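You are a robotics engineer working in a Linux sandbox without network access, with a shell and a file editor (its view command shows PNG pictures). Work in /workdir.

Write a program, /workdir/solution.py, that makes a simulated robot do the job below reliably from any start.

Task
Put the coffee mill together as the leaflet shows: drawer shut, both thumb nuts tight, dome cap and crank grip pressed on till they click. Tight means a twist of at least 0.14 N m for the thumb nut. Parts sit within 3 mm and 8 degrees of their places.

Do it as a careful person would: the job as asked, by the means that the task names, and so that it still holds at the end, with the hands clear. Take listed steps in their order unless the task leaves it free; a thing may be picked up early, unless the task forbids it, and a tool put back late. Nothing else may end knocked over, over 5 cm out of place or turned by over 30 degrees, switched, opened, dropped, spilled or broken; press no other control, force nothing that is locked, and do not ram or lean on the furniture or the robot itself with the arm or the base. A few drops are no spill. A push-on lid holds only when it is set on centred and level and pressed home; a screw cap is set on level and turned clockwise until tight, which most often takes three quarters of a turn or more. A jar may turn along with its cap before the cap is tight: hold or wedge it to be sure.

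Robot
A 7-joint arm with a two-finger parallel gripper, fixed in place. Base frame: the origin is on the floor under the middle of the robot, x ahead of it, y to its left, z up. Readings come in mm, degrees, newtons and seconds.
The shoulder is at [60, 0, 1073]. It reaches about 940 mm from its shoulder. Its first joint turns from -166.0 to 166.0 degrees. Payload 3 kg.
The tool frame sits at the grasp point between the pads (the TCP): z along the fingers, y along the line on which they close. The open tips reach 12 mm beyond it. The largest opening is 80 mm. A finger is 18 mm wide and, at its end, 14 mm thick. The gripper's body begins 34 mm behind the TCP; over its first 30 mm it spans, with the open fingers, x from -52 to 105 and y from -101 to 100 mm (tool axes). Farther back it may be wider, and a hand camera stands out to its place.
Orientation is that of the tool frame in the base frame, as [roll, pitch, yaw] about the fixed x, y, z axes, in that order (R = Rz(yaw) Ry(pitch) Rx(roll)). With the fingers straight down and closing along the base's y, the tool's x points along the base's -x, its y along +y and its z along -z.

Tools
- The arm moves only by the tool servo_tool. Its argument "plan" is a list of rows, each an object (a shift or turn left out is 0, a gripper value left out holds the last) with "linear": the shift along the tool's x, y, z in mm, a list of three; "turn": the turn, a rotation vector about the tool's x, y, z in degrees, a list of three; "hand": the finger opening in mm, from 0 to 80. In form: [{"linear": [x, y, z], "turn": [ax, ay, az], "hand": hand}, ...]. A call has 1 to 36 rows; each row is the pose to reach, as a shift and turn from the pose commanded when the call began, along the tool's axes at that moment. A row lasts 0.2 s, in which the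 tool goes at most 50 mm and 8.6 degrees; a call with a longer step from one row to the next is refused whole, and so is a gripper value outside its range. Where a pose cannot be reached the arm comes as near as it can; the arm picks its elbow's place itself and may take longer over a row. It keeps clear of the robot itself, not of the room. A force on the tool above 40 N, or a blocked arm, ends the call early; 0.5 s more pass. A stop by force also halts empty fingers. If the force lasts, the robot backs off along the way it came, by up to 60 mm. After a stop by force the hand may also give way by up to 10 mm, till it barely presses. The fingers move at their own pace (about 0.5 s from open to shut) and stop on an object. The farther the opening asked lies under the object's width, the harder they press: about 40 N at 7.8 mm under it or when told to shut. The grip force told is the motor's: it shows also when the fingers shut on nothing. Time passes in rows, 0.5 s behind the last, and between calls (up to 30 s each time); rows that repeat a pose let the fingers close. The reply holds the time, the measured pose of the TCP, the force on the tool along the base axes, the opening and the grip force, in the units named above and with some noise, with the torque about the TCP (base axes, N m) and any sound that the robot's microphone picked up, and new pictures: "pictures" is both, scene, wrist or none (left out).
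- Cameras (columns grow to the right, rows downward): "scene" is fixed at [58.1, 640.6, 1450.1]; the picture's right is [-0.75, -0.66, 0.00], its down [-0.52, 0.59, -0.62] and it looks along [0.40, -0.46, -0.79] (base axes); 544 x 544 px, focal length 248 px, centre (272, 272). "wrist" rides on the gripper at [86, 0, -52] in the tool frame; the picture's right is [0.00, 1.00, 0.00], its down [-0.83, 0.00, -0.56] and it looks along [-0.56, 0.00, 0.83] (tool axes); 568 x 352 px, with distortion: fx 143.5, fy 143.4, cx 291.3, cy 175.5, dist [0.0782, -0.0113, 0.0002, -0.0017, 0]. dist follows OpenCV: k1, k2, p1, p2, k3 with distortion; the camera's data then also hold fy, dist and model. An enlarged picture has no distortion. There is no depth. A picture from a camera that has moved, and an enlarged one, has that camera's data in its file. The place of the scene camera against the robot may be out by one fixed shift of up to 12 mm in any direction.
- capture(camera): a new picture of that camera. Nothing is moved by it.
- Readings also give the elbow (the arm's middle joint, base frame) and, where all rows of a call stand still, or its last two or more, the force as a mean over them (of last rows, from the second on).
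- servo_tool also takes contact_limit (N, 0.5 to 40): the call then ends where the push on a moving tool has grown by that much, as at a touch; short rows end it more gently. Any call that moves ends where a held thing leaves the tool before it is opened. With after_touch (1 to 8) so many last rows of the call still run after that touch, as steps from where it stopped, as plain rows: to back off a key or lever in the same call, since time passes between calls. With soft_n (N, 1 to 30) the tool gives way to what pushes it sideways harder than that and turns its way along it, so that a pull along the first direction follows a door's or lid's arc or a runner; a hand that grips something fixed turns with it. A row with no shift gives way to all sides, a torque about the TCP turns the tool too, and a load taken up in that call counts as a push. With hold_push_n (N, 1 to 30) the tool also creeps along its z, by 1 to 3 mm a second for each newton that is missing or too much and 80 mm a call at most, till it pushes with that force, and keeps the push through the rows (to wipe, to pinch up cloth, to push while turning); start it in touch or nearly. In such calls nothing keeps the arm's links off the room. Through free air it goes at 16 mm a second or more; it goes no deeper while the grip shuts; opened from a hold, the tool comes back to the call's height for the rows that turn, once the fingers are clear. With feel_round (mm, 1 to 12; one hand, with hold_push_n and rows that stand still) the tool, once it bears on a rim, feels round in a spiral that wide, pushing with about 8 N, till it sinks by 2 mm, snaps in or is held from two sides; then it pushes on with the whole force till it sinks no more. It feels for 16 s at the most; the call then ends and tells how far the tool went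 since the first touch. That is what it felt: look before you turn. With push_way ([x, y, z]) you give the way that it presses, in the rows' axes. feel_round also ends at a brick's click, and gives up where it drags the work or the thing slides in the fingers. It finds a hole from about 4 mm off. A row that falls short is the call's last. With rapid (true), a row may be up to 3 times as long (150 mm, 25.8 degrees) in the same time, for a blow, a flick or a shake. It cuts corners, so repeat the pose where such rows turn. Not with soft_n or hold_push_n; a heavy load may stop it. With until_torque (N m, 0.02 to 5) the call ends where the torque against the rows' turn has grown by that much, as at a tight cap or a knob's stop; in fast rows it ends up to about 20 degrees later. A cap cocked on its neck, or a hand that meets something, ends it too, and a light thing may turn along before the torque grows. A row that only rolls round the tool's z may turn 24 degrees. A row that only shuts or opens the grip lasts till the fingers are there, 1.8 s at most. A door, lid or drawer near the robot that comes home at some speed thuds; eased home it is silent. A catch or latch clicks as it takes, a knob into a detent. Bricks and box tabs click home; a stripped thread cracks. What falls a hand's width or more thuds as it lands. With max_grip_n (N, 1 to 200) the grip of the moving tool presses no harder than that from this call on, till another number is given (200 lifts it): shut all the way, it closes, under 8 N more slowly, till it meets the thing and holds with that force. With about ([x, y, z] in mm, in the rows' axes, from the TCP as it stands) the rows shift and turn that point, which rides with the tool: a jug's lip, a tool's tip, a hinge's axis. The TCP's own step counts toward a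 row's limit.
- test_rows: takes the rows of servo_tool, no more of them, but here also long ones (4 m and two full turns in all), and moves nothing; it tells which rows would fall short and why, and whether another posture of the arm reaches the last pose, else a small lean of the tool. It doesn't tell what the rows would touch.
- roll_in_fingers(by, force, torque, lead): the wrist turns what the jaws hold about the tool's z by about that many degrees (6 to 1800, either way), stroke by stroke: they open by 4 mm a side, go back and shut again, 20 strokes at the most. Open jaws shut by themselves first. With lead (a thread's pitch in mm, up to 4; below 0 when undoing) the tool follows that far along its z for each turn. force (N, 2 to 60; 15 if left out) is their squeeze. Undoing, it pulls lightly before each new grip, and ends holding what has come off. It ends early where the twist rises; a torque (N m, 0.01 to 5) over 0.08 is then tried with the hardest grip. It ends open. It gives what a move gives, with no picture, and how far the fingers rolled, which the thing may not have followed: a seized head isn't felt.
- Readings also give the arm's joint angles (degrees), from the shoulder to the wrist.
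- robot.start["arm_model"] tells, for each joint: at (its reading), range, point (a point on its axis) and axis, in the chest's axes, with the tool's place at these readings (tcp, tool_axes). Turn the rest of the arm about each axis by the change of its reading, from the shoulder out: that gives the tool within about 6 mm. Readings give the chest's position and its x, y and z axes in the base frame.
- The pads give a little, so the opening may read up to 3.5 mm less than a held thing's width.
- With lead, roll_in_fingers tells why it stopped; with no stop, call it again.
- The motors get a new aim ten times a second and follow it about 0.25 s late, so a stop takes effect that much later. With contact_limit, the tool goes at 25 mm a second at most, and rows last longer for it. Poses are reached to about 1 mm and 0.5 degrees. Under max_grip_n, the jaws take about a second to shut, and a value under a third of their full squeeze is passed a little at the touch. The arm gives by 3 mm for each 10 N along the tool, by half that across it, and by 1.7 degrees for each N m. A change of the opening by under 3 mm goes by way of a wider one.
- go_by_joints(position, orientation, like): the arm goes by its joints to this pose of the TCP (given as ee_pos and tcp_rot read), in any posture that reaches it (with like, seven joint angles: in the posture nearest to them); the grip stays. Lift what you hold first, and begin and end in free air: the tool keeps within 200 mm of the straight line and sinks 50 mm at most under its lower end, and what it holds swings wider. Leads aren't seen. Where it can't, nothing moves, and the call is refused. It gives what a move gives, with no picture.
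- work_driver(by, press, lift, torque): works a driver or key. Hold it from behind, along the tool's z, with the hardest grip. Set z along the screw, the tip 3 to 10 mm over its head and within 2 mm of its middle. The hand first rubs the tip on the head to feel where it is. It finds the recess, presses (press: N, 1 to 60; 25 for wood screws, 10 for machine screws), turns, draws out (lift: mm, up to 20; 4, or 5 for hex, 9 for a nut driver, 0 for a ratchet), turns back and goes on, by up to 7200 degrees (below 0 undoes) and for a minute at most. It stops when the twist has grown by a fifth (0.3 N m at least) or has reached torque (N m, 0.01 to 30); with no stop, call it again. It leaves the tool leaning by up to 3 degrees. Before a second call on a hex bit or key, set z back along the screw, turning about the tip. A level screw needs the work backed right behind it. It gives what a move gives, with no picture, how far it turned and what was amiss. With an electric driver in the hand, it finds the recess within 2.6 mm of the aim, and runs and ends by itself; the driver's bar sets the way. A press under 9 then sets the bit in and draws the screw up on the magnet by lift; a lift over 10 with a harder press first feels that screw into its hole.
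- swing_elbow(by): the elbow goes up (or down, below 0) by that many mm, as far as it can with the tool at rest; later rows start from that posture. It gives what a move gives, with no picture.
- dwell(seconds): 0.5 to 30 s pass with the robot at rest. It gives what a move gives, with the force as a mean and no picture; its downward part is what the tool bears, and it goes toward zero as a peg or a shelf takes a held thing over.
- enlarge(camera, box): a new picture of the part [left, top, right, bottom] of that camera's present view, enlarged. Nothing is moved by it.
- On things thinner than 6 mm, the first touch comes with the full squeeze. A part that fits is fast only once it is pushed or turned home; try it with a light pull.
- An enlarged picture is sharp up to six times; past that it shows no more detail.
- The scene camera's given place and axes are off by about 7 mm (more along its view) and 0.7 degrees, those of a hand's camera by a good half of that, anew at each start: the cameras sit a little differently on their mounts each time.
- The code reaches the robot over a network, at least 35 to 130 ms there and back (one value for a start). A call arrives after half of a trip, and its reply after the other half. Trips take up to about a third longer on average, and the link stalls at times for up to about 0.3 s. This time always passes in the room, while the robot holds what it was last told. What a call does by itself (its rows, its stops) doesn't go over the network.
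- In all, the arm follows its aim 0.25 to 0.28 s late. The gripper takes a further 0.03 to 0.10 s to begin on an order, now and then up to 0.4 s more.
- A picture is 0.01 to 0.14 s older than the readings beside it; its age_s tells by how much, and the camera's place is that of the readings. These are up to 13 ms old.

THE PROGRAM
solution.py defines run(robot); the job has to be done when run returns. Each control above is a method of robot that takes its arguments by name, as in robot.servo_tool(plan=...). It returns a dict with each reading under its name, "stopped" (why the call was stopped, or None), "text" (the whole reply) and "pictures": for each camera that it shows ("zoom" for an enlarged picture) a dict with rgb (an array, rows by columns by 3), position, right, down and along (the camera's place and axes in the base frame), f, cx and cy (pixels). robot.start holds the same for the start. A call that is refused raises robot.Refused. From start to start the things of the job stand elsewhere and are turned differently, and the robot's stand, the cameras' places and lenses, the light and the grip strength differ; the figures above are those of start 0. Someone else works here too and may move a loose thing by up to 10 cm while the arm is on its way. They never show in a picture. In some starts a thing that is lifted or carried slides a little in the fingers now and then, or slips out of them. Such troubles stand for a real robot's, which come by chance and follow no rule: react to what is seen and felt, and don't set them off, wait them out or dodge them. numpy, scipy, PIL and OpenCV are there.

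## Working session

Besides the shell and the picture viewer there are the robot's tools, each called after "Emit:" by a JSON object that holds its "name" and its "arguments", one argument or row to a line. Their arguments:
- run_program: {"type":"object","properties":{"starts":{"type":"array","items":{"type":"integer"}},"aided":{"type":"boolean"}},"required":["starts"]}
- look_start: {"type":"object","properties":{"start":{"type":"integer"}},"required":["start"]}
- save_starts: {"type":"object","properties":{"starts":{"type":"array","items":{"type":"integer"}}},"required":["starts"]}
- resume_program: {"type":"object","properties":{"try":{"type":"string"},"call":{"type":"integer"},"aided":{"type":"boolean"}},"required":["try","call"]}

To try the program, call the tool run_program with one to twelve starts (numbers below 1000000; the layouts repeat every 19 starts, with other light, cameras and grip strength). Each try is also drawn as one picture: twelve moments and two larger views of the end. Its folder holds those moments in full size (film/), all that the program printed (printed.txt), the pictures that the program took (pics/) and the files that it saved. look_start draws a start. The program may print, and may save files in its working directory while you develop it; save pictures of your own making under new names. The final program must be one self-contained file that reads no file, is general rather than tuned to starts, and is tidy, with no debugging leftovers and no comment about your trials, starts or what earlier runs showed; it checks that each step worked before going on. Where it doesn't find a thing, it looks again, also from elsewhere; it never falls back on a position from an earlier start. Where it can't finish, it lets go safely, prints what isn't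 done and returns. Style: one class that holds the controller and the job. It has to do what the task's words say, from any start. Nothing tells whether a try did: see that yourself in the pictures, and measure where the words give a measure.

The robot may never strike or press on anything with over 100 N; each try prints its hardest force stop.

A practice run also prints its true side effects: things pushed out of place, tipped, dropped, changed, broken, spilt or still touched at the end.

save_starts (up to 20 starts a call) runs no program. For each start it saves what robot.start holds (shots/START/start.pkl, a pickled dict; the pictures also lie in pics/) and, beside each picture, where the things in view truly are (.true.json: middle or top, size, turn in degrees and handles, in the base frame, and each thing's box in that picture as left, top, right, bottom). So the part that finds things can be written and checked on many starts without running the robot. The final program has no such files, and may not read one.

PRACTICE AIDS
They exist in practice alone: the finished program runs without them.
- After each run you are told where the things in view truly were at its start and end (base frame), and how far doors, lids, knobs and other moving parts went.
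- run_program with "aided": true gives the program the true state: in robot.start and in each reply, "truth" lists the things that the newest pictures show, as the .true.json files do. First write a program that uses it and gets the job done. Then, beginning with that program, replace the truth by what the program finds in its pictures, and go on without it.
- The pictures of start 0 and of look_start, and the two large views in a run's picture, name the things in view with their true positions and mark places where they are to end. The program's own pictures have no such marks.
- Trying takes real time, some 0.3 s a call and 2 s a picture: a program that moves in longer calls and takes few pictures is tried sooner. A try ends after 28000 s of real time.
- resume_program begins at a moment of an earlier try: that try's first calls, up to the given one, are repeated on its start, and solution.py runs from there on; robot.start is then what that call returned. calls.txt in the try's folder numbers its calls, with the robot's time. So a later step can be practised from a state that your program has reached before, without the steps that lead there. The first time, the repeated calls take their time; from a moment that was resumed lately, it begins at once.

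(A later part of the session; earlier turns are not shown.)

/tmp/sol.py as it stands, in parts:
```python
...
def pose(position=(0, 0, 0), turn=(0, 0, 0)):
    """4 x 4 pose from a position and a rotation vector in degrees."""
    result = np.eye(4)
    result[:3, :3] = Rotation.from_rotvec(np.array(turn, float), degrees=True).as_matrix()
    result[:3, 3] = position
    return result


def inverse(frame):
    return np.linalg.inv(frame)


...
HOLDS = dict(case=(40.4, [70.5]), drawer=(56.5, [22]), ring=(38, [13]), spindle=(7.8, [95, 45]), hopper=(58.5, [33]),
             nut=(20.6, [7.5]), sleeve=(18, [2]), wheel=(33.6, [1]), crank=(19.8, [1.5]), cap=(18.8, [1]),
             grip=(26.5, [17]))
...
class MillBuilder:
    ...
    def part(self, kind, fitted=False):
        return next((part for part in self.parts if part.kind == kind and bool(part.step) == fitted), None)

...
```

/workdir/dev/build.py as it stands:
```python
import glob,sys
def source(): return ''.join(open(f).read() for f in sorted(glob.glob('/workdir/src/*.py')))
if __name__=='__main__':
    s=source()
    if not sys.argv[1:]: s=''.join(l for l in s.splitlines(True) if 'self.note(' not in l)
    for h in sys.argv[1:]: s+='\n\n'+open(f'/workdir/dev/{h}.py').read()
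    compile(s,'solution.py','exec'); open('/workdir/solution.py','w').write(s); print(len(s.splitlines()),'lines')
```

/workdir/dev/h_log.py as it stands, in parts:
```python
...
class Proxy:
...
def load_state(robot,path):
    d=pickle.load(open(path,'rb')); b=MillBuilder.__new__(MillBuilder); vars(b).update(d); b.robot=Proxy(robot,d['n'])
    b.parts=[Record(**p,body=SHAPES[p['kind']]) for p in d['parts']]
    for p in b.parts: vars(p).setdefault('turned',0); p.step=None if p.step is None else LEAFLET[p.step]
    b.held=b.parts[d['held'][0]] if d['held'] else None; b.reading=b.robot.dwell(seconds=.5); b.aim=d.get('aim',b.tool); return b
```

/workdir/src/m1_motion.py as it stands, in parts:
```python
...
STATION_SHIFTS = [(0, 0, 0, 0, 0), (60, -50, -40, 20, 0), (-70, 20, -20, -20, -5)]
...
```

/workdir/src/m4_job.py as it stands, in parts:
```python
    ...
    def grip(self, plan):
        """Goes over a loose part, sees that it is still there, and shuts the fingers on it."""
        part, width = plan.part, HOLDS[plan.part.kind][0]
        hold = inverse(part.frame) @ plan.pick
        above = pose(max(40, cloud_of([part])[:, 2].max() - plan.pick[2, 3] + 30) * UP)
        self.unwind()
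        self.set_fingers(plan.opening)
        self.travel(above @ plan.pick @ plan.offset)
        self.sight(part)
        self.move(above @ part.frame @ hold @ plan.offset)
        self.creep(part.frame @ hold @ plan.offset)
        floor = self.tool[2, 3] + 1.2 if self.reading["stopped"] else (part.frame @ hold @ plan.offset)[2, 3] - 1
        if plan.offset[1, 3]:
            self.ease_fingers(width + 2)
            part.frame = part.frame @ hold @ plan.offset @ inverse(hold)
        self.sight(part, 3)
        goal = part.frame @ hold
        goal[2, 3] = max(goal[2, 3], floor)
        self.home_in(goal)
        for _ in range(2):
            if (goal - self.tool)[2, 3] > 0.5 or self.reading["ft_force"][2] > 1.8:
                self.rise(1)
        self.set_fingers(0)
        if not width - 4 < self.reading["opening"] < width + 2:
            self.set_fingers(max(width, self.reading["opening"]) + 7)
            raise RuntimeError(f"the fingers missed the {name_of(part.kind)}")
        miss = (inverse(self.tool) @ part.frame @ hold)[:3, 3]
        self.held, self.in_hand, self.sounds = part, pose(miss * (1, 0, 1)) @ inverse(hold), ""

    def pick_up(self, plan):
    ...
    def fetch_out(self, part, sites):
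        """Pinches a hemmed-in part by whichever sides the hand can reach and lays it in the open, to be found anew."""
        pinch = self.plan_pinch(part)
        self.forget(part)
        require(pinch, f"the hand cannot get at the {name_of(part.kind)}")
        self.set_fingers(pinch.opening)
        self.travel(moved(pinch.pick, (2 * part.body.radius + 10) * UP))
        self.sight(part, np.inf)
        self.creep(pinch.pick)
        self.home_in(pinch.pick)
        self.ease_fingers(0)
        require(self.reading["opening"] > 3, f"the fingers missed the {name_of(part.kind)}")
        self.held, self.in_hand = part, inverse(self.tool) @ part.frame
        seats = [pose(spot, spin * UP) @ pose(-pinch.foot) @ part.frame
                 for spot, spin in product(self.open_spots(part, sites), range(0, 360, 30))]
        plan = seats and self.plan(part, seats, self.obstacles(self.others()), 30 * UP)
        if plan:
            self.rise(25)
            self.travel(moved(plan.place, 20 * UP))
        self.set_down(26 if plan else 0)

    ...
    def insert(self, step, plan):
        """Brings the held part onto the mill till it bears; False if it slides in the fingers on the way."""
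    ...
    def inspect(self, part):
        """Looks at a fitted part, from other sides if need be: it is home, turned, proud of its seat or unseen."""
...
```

```bash
cd /workdir; cut -c1-260 runs/045_start586/log.txt | head -30; cat src/m1_motion.py
```

```text
  206 dwell 0 {'seconds': 0.5} 237.90 [465.0, 346.8, 988.7] F [0.4, -0.1, -0.7] M -0.01 o 79.80 q 51 0 -10 135 0 36 0   
STATE 206 ring
  207 servo_tool 3  269.00 [465.0, 346.8, 988.7] F [0.5, -0.1, 0.3] M -0.01 o 79.80 q 51 0 -10 135 0 36 0   
  208 servo_tool 8  273.40 [633.9, 525.4, 986.1] F [-0.4, -0.6, 0.0] M 0.01 o 79.80 q 56 39 -16 81 3 45 23   
  209 servo_tool 2  274.40 [633.8, 525.4, 988.8] F [-0.7, 0.3, 0.8] M -0.01 o 79.80 q 56 39 -16 81 3 45 23   
  210 servo_tool 6  276.30 [633.5, 525.8, 818.3] F [-0.1, -0.8, 0.8] M 0.02 o 79.80 q 54 54 -14 81 6 30 23   
   track 211 ring 1 True 0.71 [ 0.6  -0.03 -0.12] [-0.07  0.1  -0.2 ]
  212 servo_tool 19 {'contact_limit': 4} 280.80 [633.7, 526.6, 765.3] F [0.1, -0.1, -0.4] M 0.00 o 79.80 q 54 60 -13 78 7 26 23   
  213 servo_tool 2  281.80 [634.1, 526.2, 765.5] F [-0.5, -0.2, -0.7] M 0.02 o 79.80 q 54 60 -13 78 6 27 23   
TROUBLE 213 ring Refused('the rows must be a list of 1 to 36 entries') _answer < call < call < act < ease_fingers < fetch_out < set_aside < put_on
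  214 servo_tool 3  283.00 [634.0, 526.4, 765.5] F [0.2, 0.0, 0.3] M 0.04 o 79.80 q 54 60 -13 78 6 27 23   
  215 servo_tool 9 {'contact_limit': 15} 285.30 [632.6, 527.0, 795.2] F [-0.4, -0.8, -0.6] M -0.01 o 79.80 q 54 57 -14 80 6 29 23   
  216 servo_tool 3  286.50 [632.6, 527.0, 795.1] F [0.2, 0.6, 0.5] M -0.04 o 79.80 q 54 57 -14 80 6 29 23   
Traceback (most recent call last):
  File "solution.py", line 2053, in run
    try: b.persist(LEAFLET[1])
         ~~~~~~~~~^^^^^^^^^^^^
  File "solution.py", line 1958, in persist
    self.recover()
    ~~~~~~~~~~~~^^
  File "solution.py", line 1938, in recover
    self.survey(["case"])
    ~~~~~~~~~~~^^^^^^^^^^
  File "solution.py", line 1216, in survey
    for station in np.add(STATIONS, next(self.station_shifts)):
                                         ^^^^^^^^^^^^^^^^^^^
AttributeError: 'MillBuilder' object has no attribute 'station_shifts'

# ---------------------------------------------------------------- the controller and the job

USUAL_TABLE_HEIGHT = 740
ATTEMPTS = 12
AWKWARD = 10

# Places to look from: along the table, in from its front edge, over it, and the hand's heading and lean.
STATIONS = [(330, 170, 250, 0, 0), (250, 260, 230, 90, -10), (150, 280, 230, 180, -10), (-150, 280, 230, 180, -10),
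            (-40, 240, 220, 90, 0), (-260, 160, 250, 0, -10), (-200, 250, 230, -90, 0), (20, 250, 240, -90, -10),
            (40, 170, 250, 0, 10)]
STATION_SHIFTS = [(0, 0, 0, 0, 0), (60, -50, -40, 20, 0), (-70, 20, -20, -20, -5)]

# Ways to cross the table: how far from the wall, how near the shoulder, and whether with the hand upright.
DETOURS = [(), (170, 730), (170, 730, True), (240, 640), (240, 640, True), (330, 500), (330, 500, True)]

# Where to try a part again, beside its line, if it does not go on.
PECKS = np.r_[np.zeros((2, 3)), revolve(1.3, 0.0, np.radians([0, 180, 60, 240, 120, 300]))]


def require(condition, trouble):
    if not condition:
        raise RuntimeError(trouble)


def name_of(kind):
    return NAMES.get(kind, kind)


class MillBuilder:
    """Finds the parts with the hand camera and fits them in the leaflet's order."""

    def __init__(self, robot):
        self.robot = robot
        self.reading = robot.dwell(seconds=0.5)
        self.shoulder = np.add(robot.start["chest position"], robot.start["arm_model"]["point"][0])
        self.lens = make_view(robot.capture(camera="wrist")["pictures"]["wrist"])
        self.reading_bias = np.zeros(3)
        self.mount = inverse(self.tool) @ self.lens.told
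        self.mount_error = np.eye(4)
        self.aim = self.tool
        self.table = self.tone = None
        self.clutter = np.zeros((0, 3))
        self.parts = []
        self.held = self.in_hand = None
        self.shunned = []
        self.station_shifts = cycle(STATION_SHIFTS)
        self.sounds = ""

    # ------------------------------------------------------------ moving

    @property
    def tool(self):
        turn = Rotation.from_euler("xyz", self.reading["tcp_rot"], degrees=True).as_rotvec(degrees=True)
        return pose(self.reading["ee_pos"] + self.reading_bias, turn)

    def act(self, control, goal=None, **arguments):
        """Calls a control and keeps track of the commanded pose, round which the measured one scatters."""
        self.reading = getattr(self.robot, control)(**arguments)
        self.aim = self.tool
        if goal is not None and not self.reading["stopped"]:
            self.aim = moved(self.tool, 0.7 * np.clip((goal - self.tool)[:3, 3], -0.9, 0.9),
                             0.7 * np.clip(turn_between(self.tool, goal), -0.15, 0.15))
        self.sounds += str(self.reading.get("heard", ""))
        halted = self.reading["stopped"] and self.reading["finger_force"] < 2
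        if self.held and (halted or self.reading["opening"] < 0.5 * HOLDS[self.held.kind][0]):
            self.lose_hold()
        return self.reading

    def lose_hold(self):
        part, self.held = self.held, None
        self.forget(part)
        raise RuntimeError(f"the {name_of(part.kind)} left the fingers")

    def shun(self, goal, trouble):
        """Gives up a pose that could not be reached, and keeps later plans away from it."""
        self.shunned.append(goal)
        raise RuntimeError(trouble)

    def rows(self, path):
        origin = inverse(self.aim)
        return [dict(linear=(origin @ tool)[:3, 3].tolist(), turn=turn_between(np.eye(4), origin @ tool).tolist())
                for tool in path]

    def wrist_twist(self, tools):
        """How far the last joint is from the middle of its range."""
        return wrap(heading_of(tools) - bearing(tools[..., :3, 3] - self.shoulder) - 45)

    def wound_heading(self, tool):
        """The tool's heading, counted so that it does not jump within the wrist's range."""
        return self.wrist_twist(tool) + bearing(tool[:3, 3] - self.shoulder) + 45

    def line(self, start, end, step=40, turn_step=7.5):
        """Tool poses on a straight line, turning the way round that the wrist allows."""
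        first, last = [np.r_[tool[:3, 3], turn_between(DOWN, pose(turn=-heading_of(tool) * UP) @ tool)[:2],
                             self.wound_heading(tool)] for tool in (start, end)]
        count = int(max(norm((last - first)[:3]) / step, norm((last - first)[3:]) / turn_step)) + 1
        return [pose(row[:3], (0, 0, row[5])) @ pose(turn=(*row[3:5], 0)) @ DOWN
                for row in np.linspace(first, last, count + 1)[1:]]

    def follow(self, path, **options):
        """Runs along tool poses and comes to rest; tells whether nothing stopped the tool."""
        for first in range(0, len(path), 35):
            start, piece = self.aim, path[first:first + 35]
            if self.act("servo_tool", piece[-1], plan=self.rows(piece + piece[-1:]), **options)["stopped"]:
                return False
            if norm((self.tool - piece[-1])[:3, 3]) > 12 or norm(turn_between(self.tool, piece[-1])) > 3:
                self.act("servo_tool", plan=self.rows(self.line(self.aim, start, 25)[:36]))
                self.shun(path[-1], "the arm fell short")
        return True

    def move(self, goal, step=40):
        if not self.follow(self.line(self.aim, goal, step)):
            self.shun(goal, "the arm met something on its way")

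    def feel(self, goal, force, step=2):
        """Moves slowly and stops at a touch; tells whether the way was free."""
        return self.follow(self.line(self.aim, goal, step), contact_limit=force)

    def creep(self, goal, force=4):
        """Moves slowly along a way that should be free."""
        if not self.feel(goal, force, 3) and norm((self.tool - goal)[:3, 3]) > 4:
            self.shun(goal, "something is in the hand's way")

    def home_in(self, goal):
        """Moves to a pose nearby till the tool is truly there."""
        for _ in range(3):
            self.move(goal)
            if norm((self.tool - goal)[:3, 3]) < 2.5:
                return
        self.shun(goal, "the arm fell short")

    def rise(self, height=40):
        self.move(moved(self.aim, height * UP), 10)

    def twist(self, angle, step, **options):
        """Turns the upright tool about its own axis; tells whether nothing stopped it."""
        angles = np.linspace(0, angle, int(abs(angle) / step) + 2)[1:]
        return self.follow([moved(self.aim, turn=turn * UP) for turn in angles], **options)

    def travel(self, goal):
        for waypoint in self.route(self.aim, goal):
            if norm(waypoint - self.aim) > 2 or norm(turn_between(self.aim, waypoint)) > 1:
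                self.move(waypoint, 30 if self.held else 40)
                self.lift_elbow()

    def set_fingers(self, opening):
        self.act("servo_tool", self.aim, plan=[dict(hand=float(min(opening, 80)))] * 3)

    def ease_fingers(self, opening):
        """Narrows the opening in small steps, so as to push what is in the way and not to strike it."""
        openings = np.arange(opening, self.reading["opening"] - 3, 4)[::-1]
        self.act("servo_tool", self.aim, plan=[dict(hand=float(opening)) for opening in openings for _ in range(2)])

    def station(self, along, depth, height, heading, lean):
        """A tool pose over the table, drawn in toward the shoulder where it is out of reach."""
        table = self.table
        along += apply(inverse(table.frame), self.shoulder)[0]
        reach = apply(table.frame, (along, table.low[1] + depth, height)) - self.shoulder
        reach[:2] *= min(1, 740 / norm(reach[:2]))
        tool = hand_pose(self.shoulder + reach, bearing(reach) + heading, lean)
        tool = moved(tool, max(0, cloud_of(self.parts)[:, 2].max(initial=0) + 50 - tool[2, 3]) * UP)
        return moved(tool, min(0, ARM_LENGTH - 12 - self.posture(tool).stretch) * unit(reach * (1, 1, 0)))

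    def lift_elbow(self):
        """Brings a drooping elbow back over the line from shoulder to wrist."""
        aside = unit(np.cross(UP, self.posture(self.tool).wrist - self.shoulder))
        if abs((self.reading["elbow"] - self.shoulder) @ aside) > 60:
            self.act("swing_elbow", self.aim, by=300)

    def unwind(self):
        """Gives the arm its plain posture again once the upper arm or the forearm has rolled far."""
        if abs(self.reading["joint angles"][2]) > 45 or abs(self.reading["joint angles"][4]) > 100:
            home = self.station(0, 130, 320, 0, 0)
            with suppress(RuntimeError):
                self.travel(home)
            require(self.tool[2, 3] > cloud_of(self.others())[:, 2].max() + 100, "the arm has no room to unwind")
            self.act("go_by_joints", position=home[:3, 3].tolist(),
                     orientation=Rotation.from_matrix(home[:3, :3]).as_euler("xyz", degrees=True).tolist(),
                     like=[float(bearing(home[:3, 3] - self.shoulder)), -10, 0, 130, 0, 55, 0])
```

```bash
cd /workdir; cat src/m2_seeing.py
```

```text
    # ------------------------------------------------------------ seeing

    def zoom(self, centre, height):
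        """An enlarged view of the part of the hand camera's picture round a pixel."""
        half = self.lens.size * np.clip(height / self.lens.size[1], 1 / 6, 1) / 2
        centre = np.clip(centre, half, self.lens.size - half)
        window = np.rint(np.r_[centre - half, centre + half]).astype(int).tolist()
        view = make_view(self.robot.enlarge(camera="wrist", box=window)["pictures"]["zoom"])
        view.frame = view.told @ self.mount_error
        drift = (view.told @ inverse(self.mount) - self.tool)[:3, 3]
        self.reading_bias, self.aim = self.reading_bias + drift, moved(self.aim, drift)
        half_open = pose((0, self.reading["opening"] / 2, 0))
        view.cover = [make_part("finger", self.tool @ pose(turn=(0, 0, side)) @ half_open) for side in (0, 180)]
        view.cover += self.load()
        return view

    def lens_pixels(self, points):
        self.lens.frame = self.tool @ self.mount @ self.mount_error
        return project(self.lens, points)

    def look_at(self, points):
        """A view that takes in the points as closely as it can."""
        pixels = np.clip(self.lens_pixels(points), 0, self.lens.size)
        share = (np.ptp(pixels, axis=0) + 22) / self.lens.size
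        return self.zoom((pixels.min(0) + pixels.max(0)) / 2, share.max() * self.lens.size[1])

    def look_round(self):
        """Views of all of the table that lies near the camera."""
        points = apply(self.table.frame, lattice(*map(steps, self.table.low, self.table.high, (30, 30)), [0]))
        pixels = self.lens_pixels(points[norm(points - (self.tool @ self.mount)[:3, 3], axis=1) < 520])
        tile = self.lens.size / 3
        return [self.zoom(centre, tile[1] + 3) for centre in lattice((0.5, 1.5, 2.5), (0.5, 1.5)) * tile
                if (np.abs(pixels - centre) < tile / 2).all(1).sum() > 6]

    def locate_table(self, camera):
        """Finds the table with the scene camera, or with the hand camera as the wrist turns."""
        views, place = [make_view(self.robot.capture(camera=camera)["pictures"][camera])], self.tool[:3, 3]
        for heading in (-90, 0, 90) if camera == "wrist" else ():
            self.move(hand_pose(place, bearing(place - self.shoulder) + heading, 10))
            views.append(self.zoom(self.lens.size / 2, self.lens.size[1]))
        table = find_table(views, table_tone(views, 0.008), USUAL_TABLE_HEIGHT)
        require(table, "the table is not to be seen")
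        self.table = table

    def first_survey(self):
        """Looks the table over, and learns from the finger pads and the large parts how the camera sits."""
        views, equations, offsets = [], [np.c_[np.zeros((3, 3)), 0.5 * np.eye(3)]], [np.zeros(3)]
        for index, station in enumerate(STATIONS):
            self.move(self.station(*station))
            views += self.look_round()
            if index == 1:
                self.set_fingers(0)
                pad_view = self.zoom(self.lens_pixels(self.tool[:3, 3]), 90)
                self.set_fingers(80)
            equations.append(np.c_[self.tool[:3, :3], np.eye(3)])
            offsets.append((self.tool @ self.mount)[:3, 3] - self.reading["ee_pos"])
        self.mount[:3, 3] = np.linalg.lstsq(np.vstack(equations), np.concatenate(offsets), rcond=None)[0][:3]
        self.calibrate(views, pad_view)
        self.take_stock(views)

    def calibrate(self, views, pad_view):
        tool, pad_view.cover = pad_view.told @ inverse(self.mount), []
        first_guess = inverse(self.mount) @ inverse(find_pads(pad_view, tool)) @ pad_view.told
        for view in views + [pad_view]:
            view.frame = view.told @ first_guess
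        self.tone = table_tone(views)
        self.table = find_table(views, self.tone, USUAL_TABLE_HEIGHT) or self.table
        space = self.space(views)
        large = [make_part(kind, frame, (8, 8, 5, 0.02, 0.02, 8)) for kind in ("case", "hopper", "block")
                 for frame in colour_guesses(kind, space, [np.eye(4)], [0])[:1]]
        anchor = (make_part("pads", tool, (0.3, 0.3, 0.3, 0.01, 0.01, 0.01)), [pad_view])
        slack = (3, 3, 3, 0.6, 0.6, 0.6)
        fit([anchor] + [(part, views) for part in large], (6, 5, 4, 3, 2, 1.4, 1, 0.6), large, slack)
        large = [best_turned(part, views, [other for other in large if other is not part], self.tone) for part in large]
        large = [part for part in large if part.score > LIKELY]
        require(large, "the mill's parts are not to be seen")
        fit([anchor] + [(part, views) for part in large], (0.6, 0.4, 0.3), large, slack)
        self.mount_error = inverse(pad_view.told) @ pad_view.frame
        self.table = find_table(views, self.tone, np.median([part.frame[2, 3] for part in large])) or self.table

    def space(self, views, level=0):
        """The colours in the space over the table, but for the leaflets and the wall."""
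        table = self.table
        space = colour_space(views, self.tone, table.frame, (*table.low, level), (*table.high, level + 135))
        heights = clutter_heights(views, self.tone, table, [])[1]
        leaflets = ndimage.binary_opening(heights[:, -1] > 280, np.ones(40))[:, None] & (heights > 0)
        leaflets[:, :-130 // CELL] = False
        for shares in space.shares.values():
            shares[leaflets] = shares[:, -2:] = 0
        return space

    def part(self, kind, fitted=False):
        return next((part for part in self.parts if part.kind == kind and bool(part.step) == fitted), None)

    def others(self, *parts):
        return [other for other in self.parts if not any(other is part for part in (self.held, *parts))]

    def forget(self, part):
        self.parts = [other for other in self.parts if other is not part]

    def missing(self):
        kinds = list(KIT)
        for part in self.parts:
            kinds.remove(part.kind)
        return kinds

    def take_stock(self, views):
        """Checks the known parts against views of the whole table, and searches these for the rest."""
        self.tone = table_tone(views)
        space, case = self.space(views), self.part("case")
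        if case and not self.track_mill(views):
            self.find_mill(views)
        for part in self.others(case):
            if not part.step and not (track(part, views, self.parts)
                                      and rate(part, views, self.others(part), self.tone) > SURE):
                self.forget(part)
        for kind in self.missing():
            part = search(kind, space, views, self.parts, self.tone)
            if part and part.score > LIKELY:
                self.parts.append(part)
        for part in self.others(case):
            stray = part.step and not part.home and search(part.kind, space, views, self.parts, self.tone)
            if stray and stray.score > SURE:
                self.forget(part)
                self.parts.append(stray)
        cells, heights = clutter_heights(views, self.tone, self.table, self.parts)
        lows = ndimage.minimum_filter(heights, 3)
        self.clutter = thin(np.concatenate([(cells + np.maximum(heights - drop, lows)[..., None] * UP)[heights > 0]
                                            for drop in range(0, 300, 10)]), 10)

    def survey(self, kinds):
        """Looks the table over, each time from other places, till these kinds of part are found."""
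        views = []
        for _ in STATION_SHIFTS:
            if not self.held:
                self.set_fingers(80)
            for station in np.add(STATIONS, next(self.station_shifts)):
                self.travel(self.station(*station))
                views += self.look_round()
            known = self.others()
            self.take_stock(views[-70:])
            for part in self.others(*known):
                part.doubtful = True
            if all(self.part(kind) for kind in kinds):
                return
        raise LookupError(f"the {name_of(next(kind for kind in kinds if not self.part(kind)))} is not to be found")

    def examine(self, part):
        """Where there is room, looks closely at a round part from several sides to tell how it lies."""
        spot, views, part.doubtful = np.r_[middle_of(part)[:2], cloud_of([part])[:, 2].max() + 30], [], False
        tools = self.poses_over(spot, heading_of(self.aim), 80, self.parts, 100)
        if len(tools) < 2:
            return
        self.set_fingers(80)
        for tool in tools[:5]:
            self.travel(tool)
            views.append(self.look_at((cloud_of([part]) + 16 * CORNERS[:, None] * (1, 1, 0)).reshape(-1, 3)))
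        seen = settle(part, self.table.frame[2, 3], views, self.others(part))
        self.note("examine", part.kind, seen.score, middle_of(seen) - middle_of(part), tilt(part.frame), tilt(seen.frame))
        part.frame, part.slack = seen.frame, seen.slack
        if seen.score < LIKELY:
            self.forget(part)
            raise RuntimeError(f"the {name_of(part.kind)} is not where it was")

    def sight(self, part, tolerance=0):
        """Refits a loose part from where the hand is; a change within the tolerance is not taken up."""
        view, others, before = self.look_at(cloud_of([part])), self.others(part), part.frame
        if len(edges_in_sight(view, part, others)[0]) > 0.3 * len(edges_in_sight(view, part, [])[0]):
            require(track(part, [view], others), f"the {name_of(part.kind)} is not where it was")
        if norm((part.frame - before)[:3, 3]) < tolerance:
            part.frame = before

    def sight_mill(self):
        require(self.track_mill(), "the mill is not where it was")

    def mill_mark(self):
        """The part by which the mill's place is best told."""
        return self.part("hopper", fitted=True) or self.part("case")

    def shift_mill(self, frame):
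        """Takes the case and all that is fitted to it to where its mark is seen."""
        change = frame @ inverse(self.mill_mark().frame)
        spot = self.mill_mark().frame[:3, 3]
        change = pose((*frame[:2, 3], spot[2]), bearing(change[:3, 0]) * UP) @ pose(-spot)
        for part in self.parts:
            if part.step or part.kind == "case":
                part.frame = change @ part.frame

    def track_mill(self, views=None):
        """Follows the mill's small moves; False if it is plainly not about where it was."""
        mark = self.mill_mark()
        views, others = views or [self.look_at(cloud_of([mark]))], self.others(mark)
        if sum(len(edges_in_sight(view, mark, others)[0]) for view in views) < 60:
            return True
        seen = make_part(mark.kind, mark.frame, (5, 5, 0.1, 0.02, 0.02, 3))
        found = track(seen, views, others) and seen.score > SURE * (mark.kind == "hopper")
        if found:
            self.shift_mill(seen.frame)
        return found

    def find_mill(self, views):
        """Searches the table for a mill that has been moved."""
        mark = self.mill_mark()
        found = search(mark.kind, self.space(views, (mark.frame - self.table.frame)[2, 3]), views, [], self.tone)
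        require(found and found.score > LIKELY and tilt(found.frame) < 8, "the mill is not to be seen")
        half_turned = mark.kind == "hopper" and found.frame[:3, 0] @ mark.frame[:3, 0] < 0
        self.shift_mill(moved(found.frame, turn=180 * half_turned * UP))

    def load(self):
        """What the fingers hold, at its present place, as a list."""
        return [make_part(self.held.kind, self.tool @ self.in_hand)] if self.held else []

    def check_hold(self):
        """Measures how the held part sits between the fingers; tells whether it still sits as before.

        It is taken to have slid only where that fits the view clearly better, and a wide swing counts as unlikely."""
        kind, span = self.held.kind, np.arange(-12, 12.1, 0.6)
        spins = [pose(turn=yaw * UP) for yaw in (range(-15, 16, 3) if kind in ("crank", "hopper") else [0])]
        view = self.look_at(cloud_of([make_part(kind, self.tool @ self.in_hand @ spin) for spin in spins]))
        view.cover.pop()
        for thing in [view, *view.cover]:
            thing.frame = inverse(self.tool) @ thing.frame
        kept = make_part(kind, self.in_hand, (0.1, 0.5, 0.05, 0.5, 0.05, 1))
        guesses = [max((make_part(kind, pose(turn=(0, pitch, 0)) @ self.in_hand @ spin,
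                                  FREE if len(spins) > 1 else (2, 0.5, 2, 1, give, 1))
                        for pitch, spin in product(pitches, spins)),
                       key=lambda part: slide(part, [view], [], lattice(span, [0], span)))
                   for pitches, give in (([0], 0.1), (range(-24, 25, 4), 8))]
        for part in [kept] + guesses:
            fit([(part, [view])], (1.2, 0.8, 0.5, 0.3, 0.2)[part is kept:])
            part.score = edge_score(part, [view], []) * (1 - (turn_between(self.in_hand, part.frame)[1] / 60) ** 2)
        slid = max(guesses, key=lambda part: part.score)
        best = slid if slid.score > 1.15 * kept.score + 0.03 else kept
        self.note("hyp", kept.score, slid.score, middle_of(slid) - middle_of(kept), turn_between(kept.frame, slid.frame))
        self.in_hand, self.held.frame, self.held.score = best.frame, self.tool @ best.frame, best.score
        return best is kept
```

```bash
cd /workdir; python3 - <<'E'
import sys; sys.path.insert(0,'dev')
from ed import *
import inspect; print(inspect.getsource(sub))
def rep(p,a,b):
    s=open(p).read(); assert s.count(a)==1,(a,s.count(a)); open(p,'w').write(s.replace(a,b))
rep('src/m1_motion.py','- 3, 4)[::-1]','- 3, 4)[17::-1]')
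rep('src/m1_motion.py','0.5 * HOLDS[self.held.kind][0])','0.5 * self.held_width)')
rep('src/m1_motion.py','self.held = self.in_hand = None','self.held = self.in_hand = self.held_width = None')
rep('src/m4_job.py','''        self.held, self.in_hand, self.sounds = part, pose(miss * (1, 0, 1)) @ inverse(hold), ""
''','''        self.held, self.in_hand, self.held_width = part, pose(miss * (1, 0, 1)) @ inverse(hold), width
        self.sounds = ""
''')
rep('src/m4_job.py','''        self.held, self.in_hand = part, inverse(self.tool) @ part.frame
''','''        self.held, self.in_hand, self.held_width = part, inverse(self.tool) @ part.frame, self.reading["opening"]
''')
rep('dev/h_log.py',"b.robot=Proxy(robot,d['n'])\n","b.robot=Proxy(robot,d['n']); b.station_shifts=cycle(STATION_SHIFTS)\n")
E
grep -n "self.held = \|self.held, " src/*.py; python3 dev/build.py h_log h_res; python3 -c "
import numpy as np
print(np.arange(0,77,4)[17::-1], np.arange(40,77,4)[17::-1])"
```

```text
def sub(p,a,b):
    p='/workdir/'+p; s=open(p).read(); assert s.count(a)==1,(p,s.count(a),a); open(p,'w').write(s.replace(a,b))

src/m1_motion.py:44:        self.held = self.in_hand = self.held_width = None
src/m1_motion.py:70:        part, self.held = self.held, None
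src/m2_seeing.py:96:        return [other for other in self.parts if not any(other is part for part in (self.held, *parts))]
src/m4_job.py:30:        self.held, self.in_hand, self.held_width = part, pose(miss * (1, 0, 1)) @ inverse(hold), width
src/m4_job.py:39:        part, self.held = self.held, None
src/m4_job.py:62:        self.held, self.in_hand, self.held_width = part, inverse(self.tool) @ part.frame, self.reading["opening"]
2056 lines
[68 64 60 56 52 48 44 40 36 32 28 24 20 16 12  8  4  0] [76 72 68 64 60 56 52 48 44 40]
```

Emit:
{"name": "resume_program", "arguments": {
  "try": "044_start586",
  "call": 205
}}

```text
start 586: the program ran to its end; ended at 554 s after 199 calls; force stops 0; side effects: none; picture: runs/046_start586/film.png
truly, at the start (base frame, mm): coffee mill case middle [662.0, 283.0, 787.0], turned -63.0 degrees; burr ring middle [611.0, 509.0, 750.0], turned -107.0 degrees; mill spindle middle [540.0, 455.0, 807.0], turned -41.0 degrees; bean hopper middle [781.0, 154.0, 769.0], turned 121.0 degrees; spindle sleeve middle [342.0, 327.0, 746.0], turned 56.0 degrees; setting wheel middle [474.0, 436.0, 758.0], turned -175.0 degrees; mill crank middle [683.0, 32.0, 750.0], turned -144.0 degrees; mill drawer middle [282.0, 427.0, 758.0], turned -93.0 degrees; thumb nut middle [464.0, 169.0, 749.0], turned -179.0 degrees; thumb nut middle [565.0, 165.0, 749.0], turned -60.0 degrees; dome cap middle [598.0, 426.0, 748.0], turned -48.0 degrees; crank grip middle [538.0, 616.0, 759.0], turned 44.0 degrees
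truly, at the end (base frame, mm): coffee mill case middle [583.0, 282.0, 787.0], turned -73.0 degrees; burr ring middle [582.0, 282.0, 818.0], turned -83.0 degrees; mill spindle middle [540.0, 455.0, 807.0], turned -41.0 degrees; bean hopper middle [781.0, 154.0, 769.0], turned 121.0 degrees; spindle sleeve middle [342.0, 327.0, 746.0], turned 56.0 degrees; setting wheel middle [474.0, 436.0, 758.0], turned -175.0 degrees; mill crank middle [683.0, 32.0, 750.0], turned -144.0 degrees; mill drawer middle [557.0, 275.0, 774.0], turned -73.0 degrees; thumb nut middle [464.0, 169.0, 749.0], turned -179.0 degrees; thumb nut middle [565.0, 165.0, 749.0], turned -60.0 degrees; dome cap middle [598.0, 426.0, 748.0], turned -48.0 degrees; crank grip middle [538.0, 616.0, 759.0], turned 44.0 degrees; parts block middle [479.0, 468.0, 747.0], turned -41.0 degrees; leaflet middle [846.0, 341.0, 888.0], turned -45.0 degrees
truly, parts that move: light switch rocker turns from -7 (shut) to 7 (open) degrees: 7 at the start, 7 to 7 on the way, 7 at the end
Fitting the burr ring: the burr ring had to be fetched out first.
```

```bash
cd /workdir; python3 dev/build.py && python3 dev/tidy.py; cp solution.py dev/solution_047.py; grep -n "note(\|pickle\|open(" solution.py; python3 -c "import ast;ast.parse(open('solution.py').read())"
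```

```text
1986 lines
unused def __init__
unused globals {'_'}
undefined set()
unused attrs set()
classes ['MillBuilder']
```

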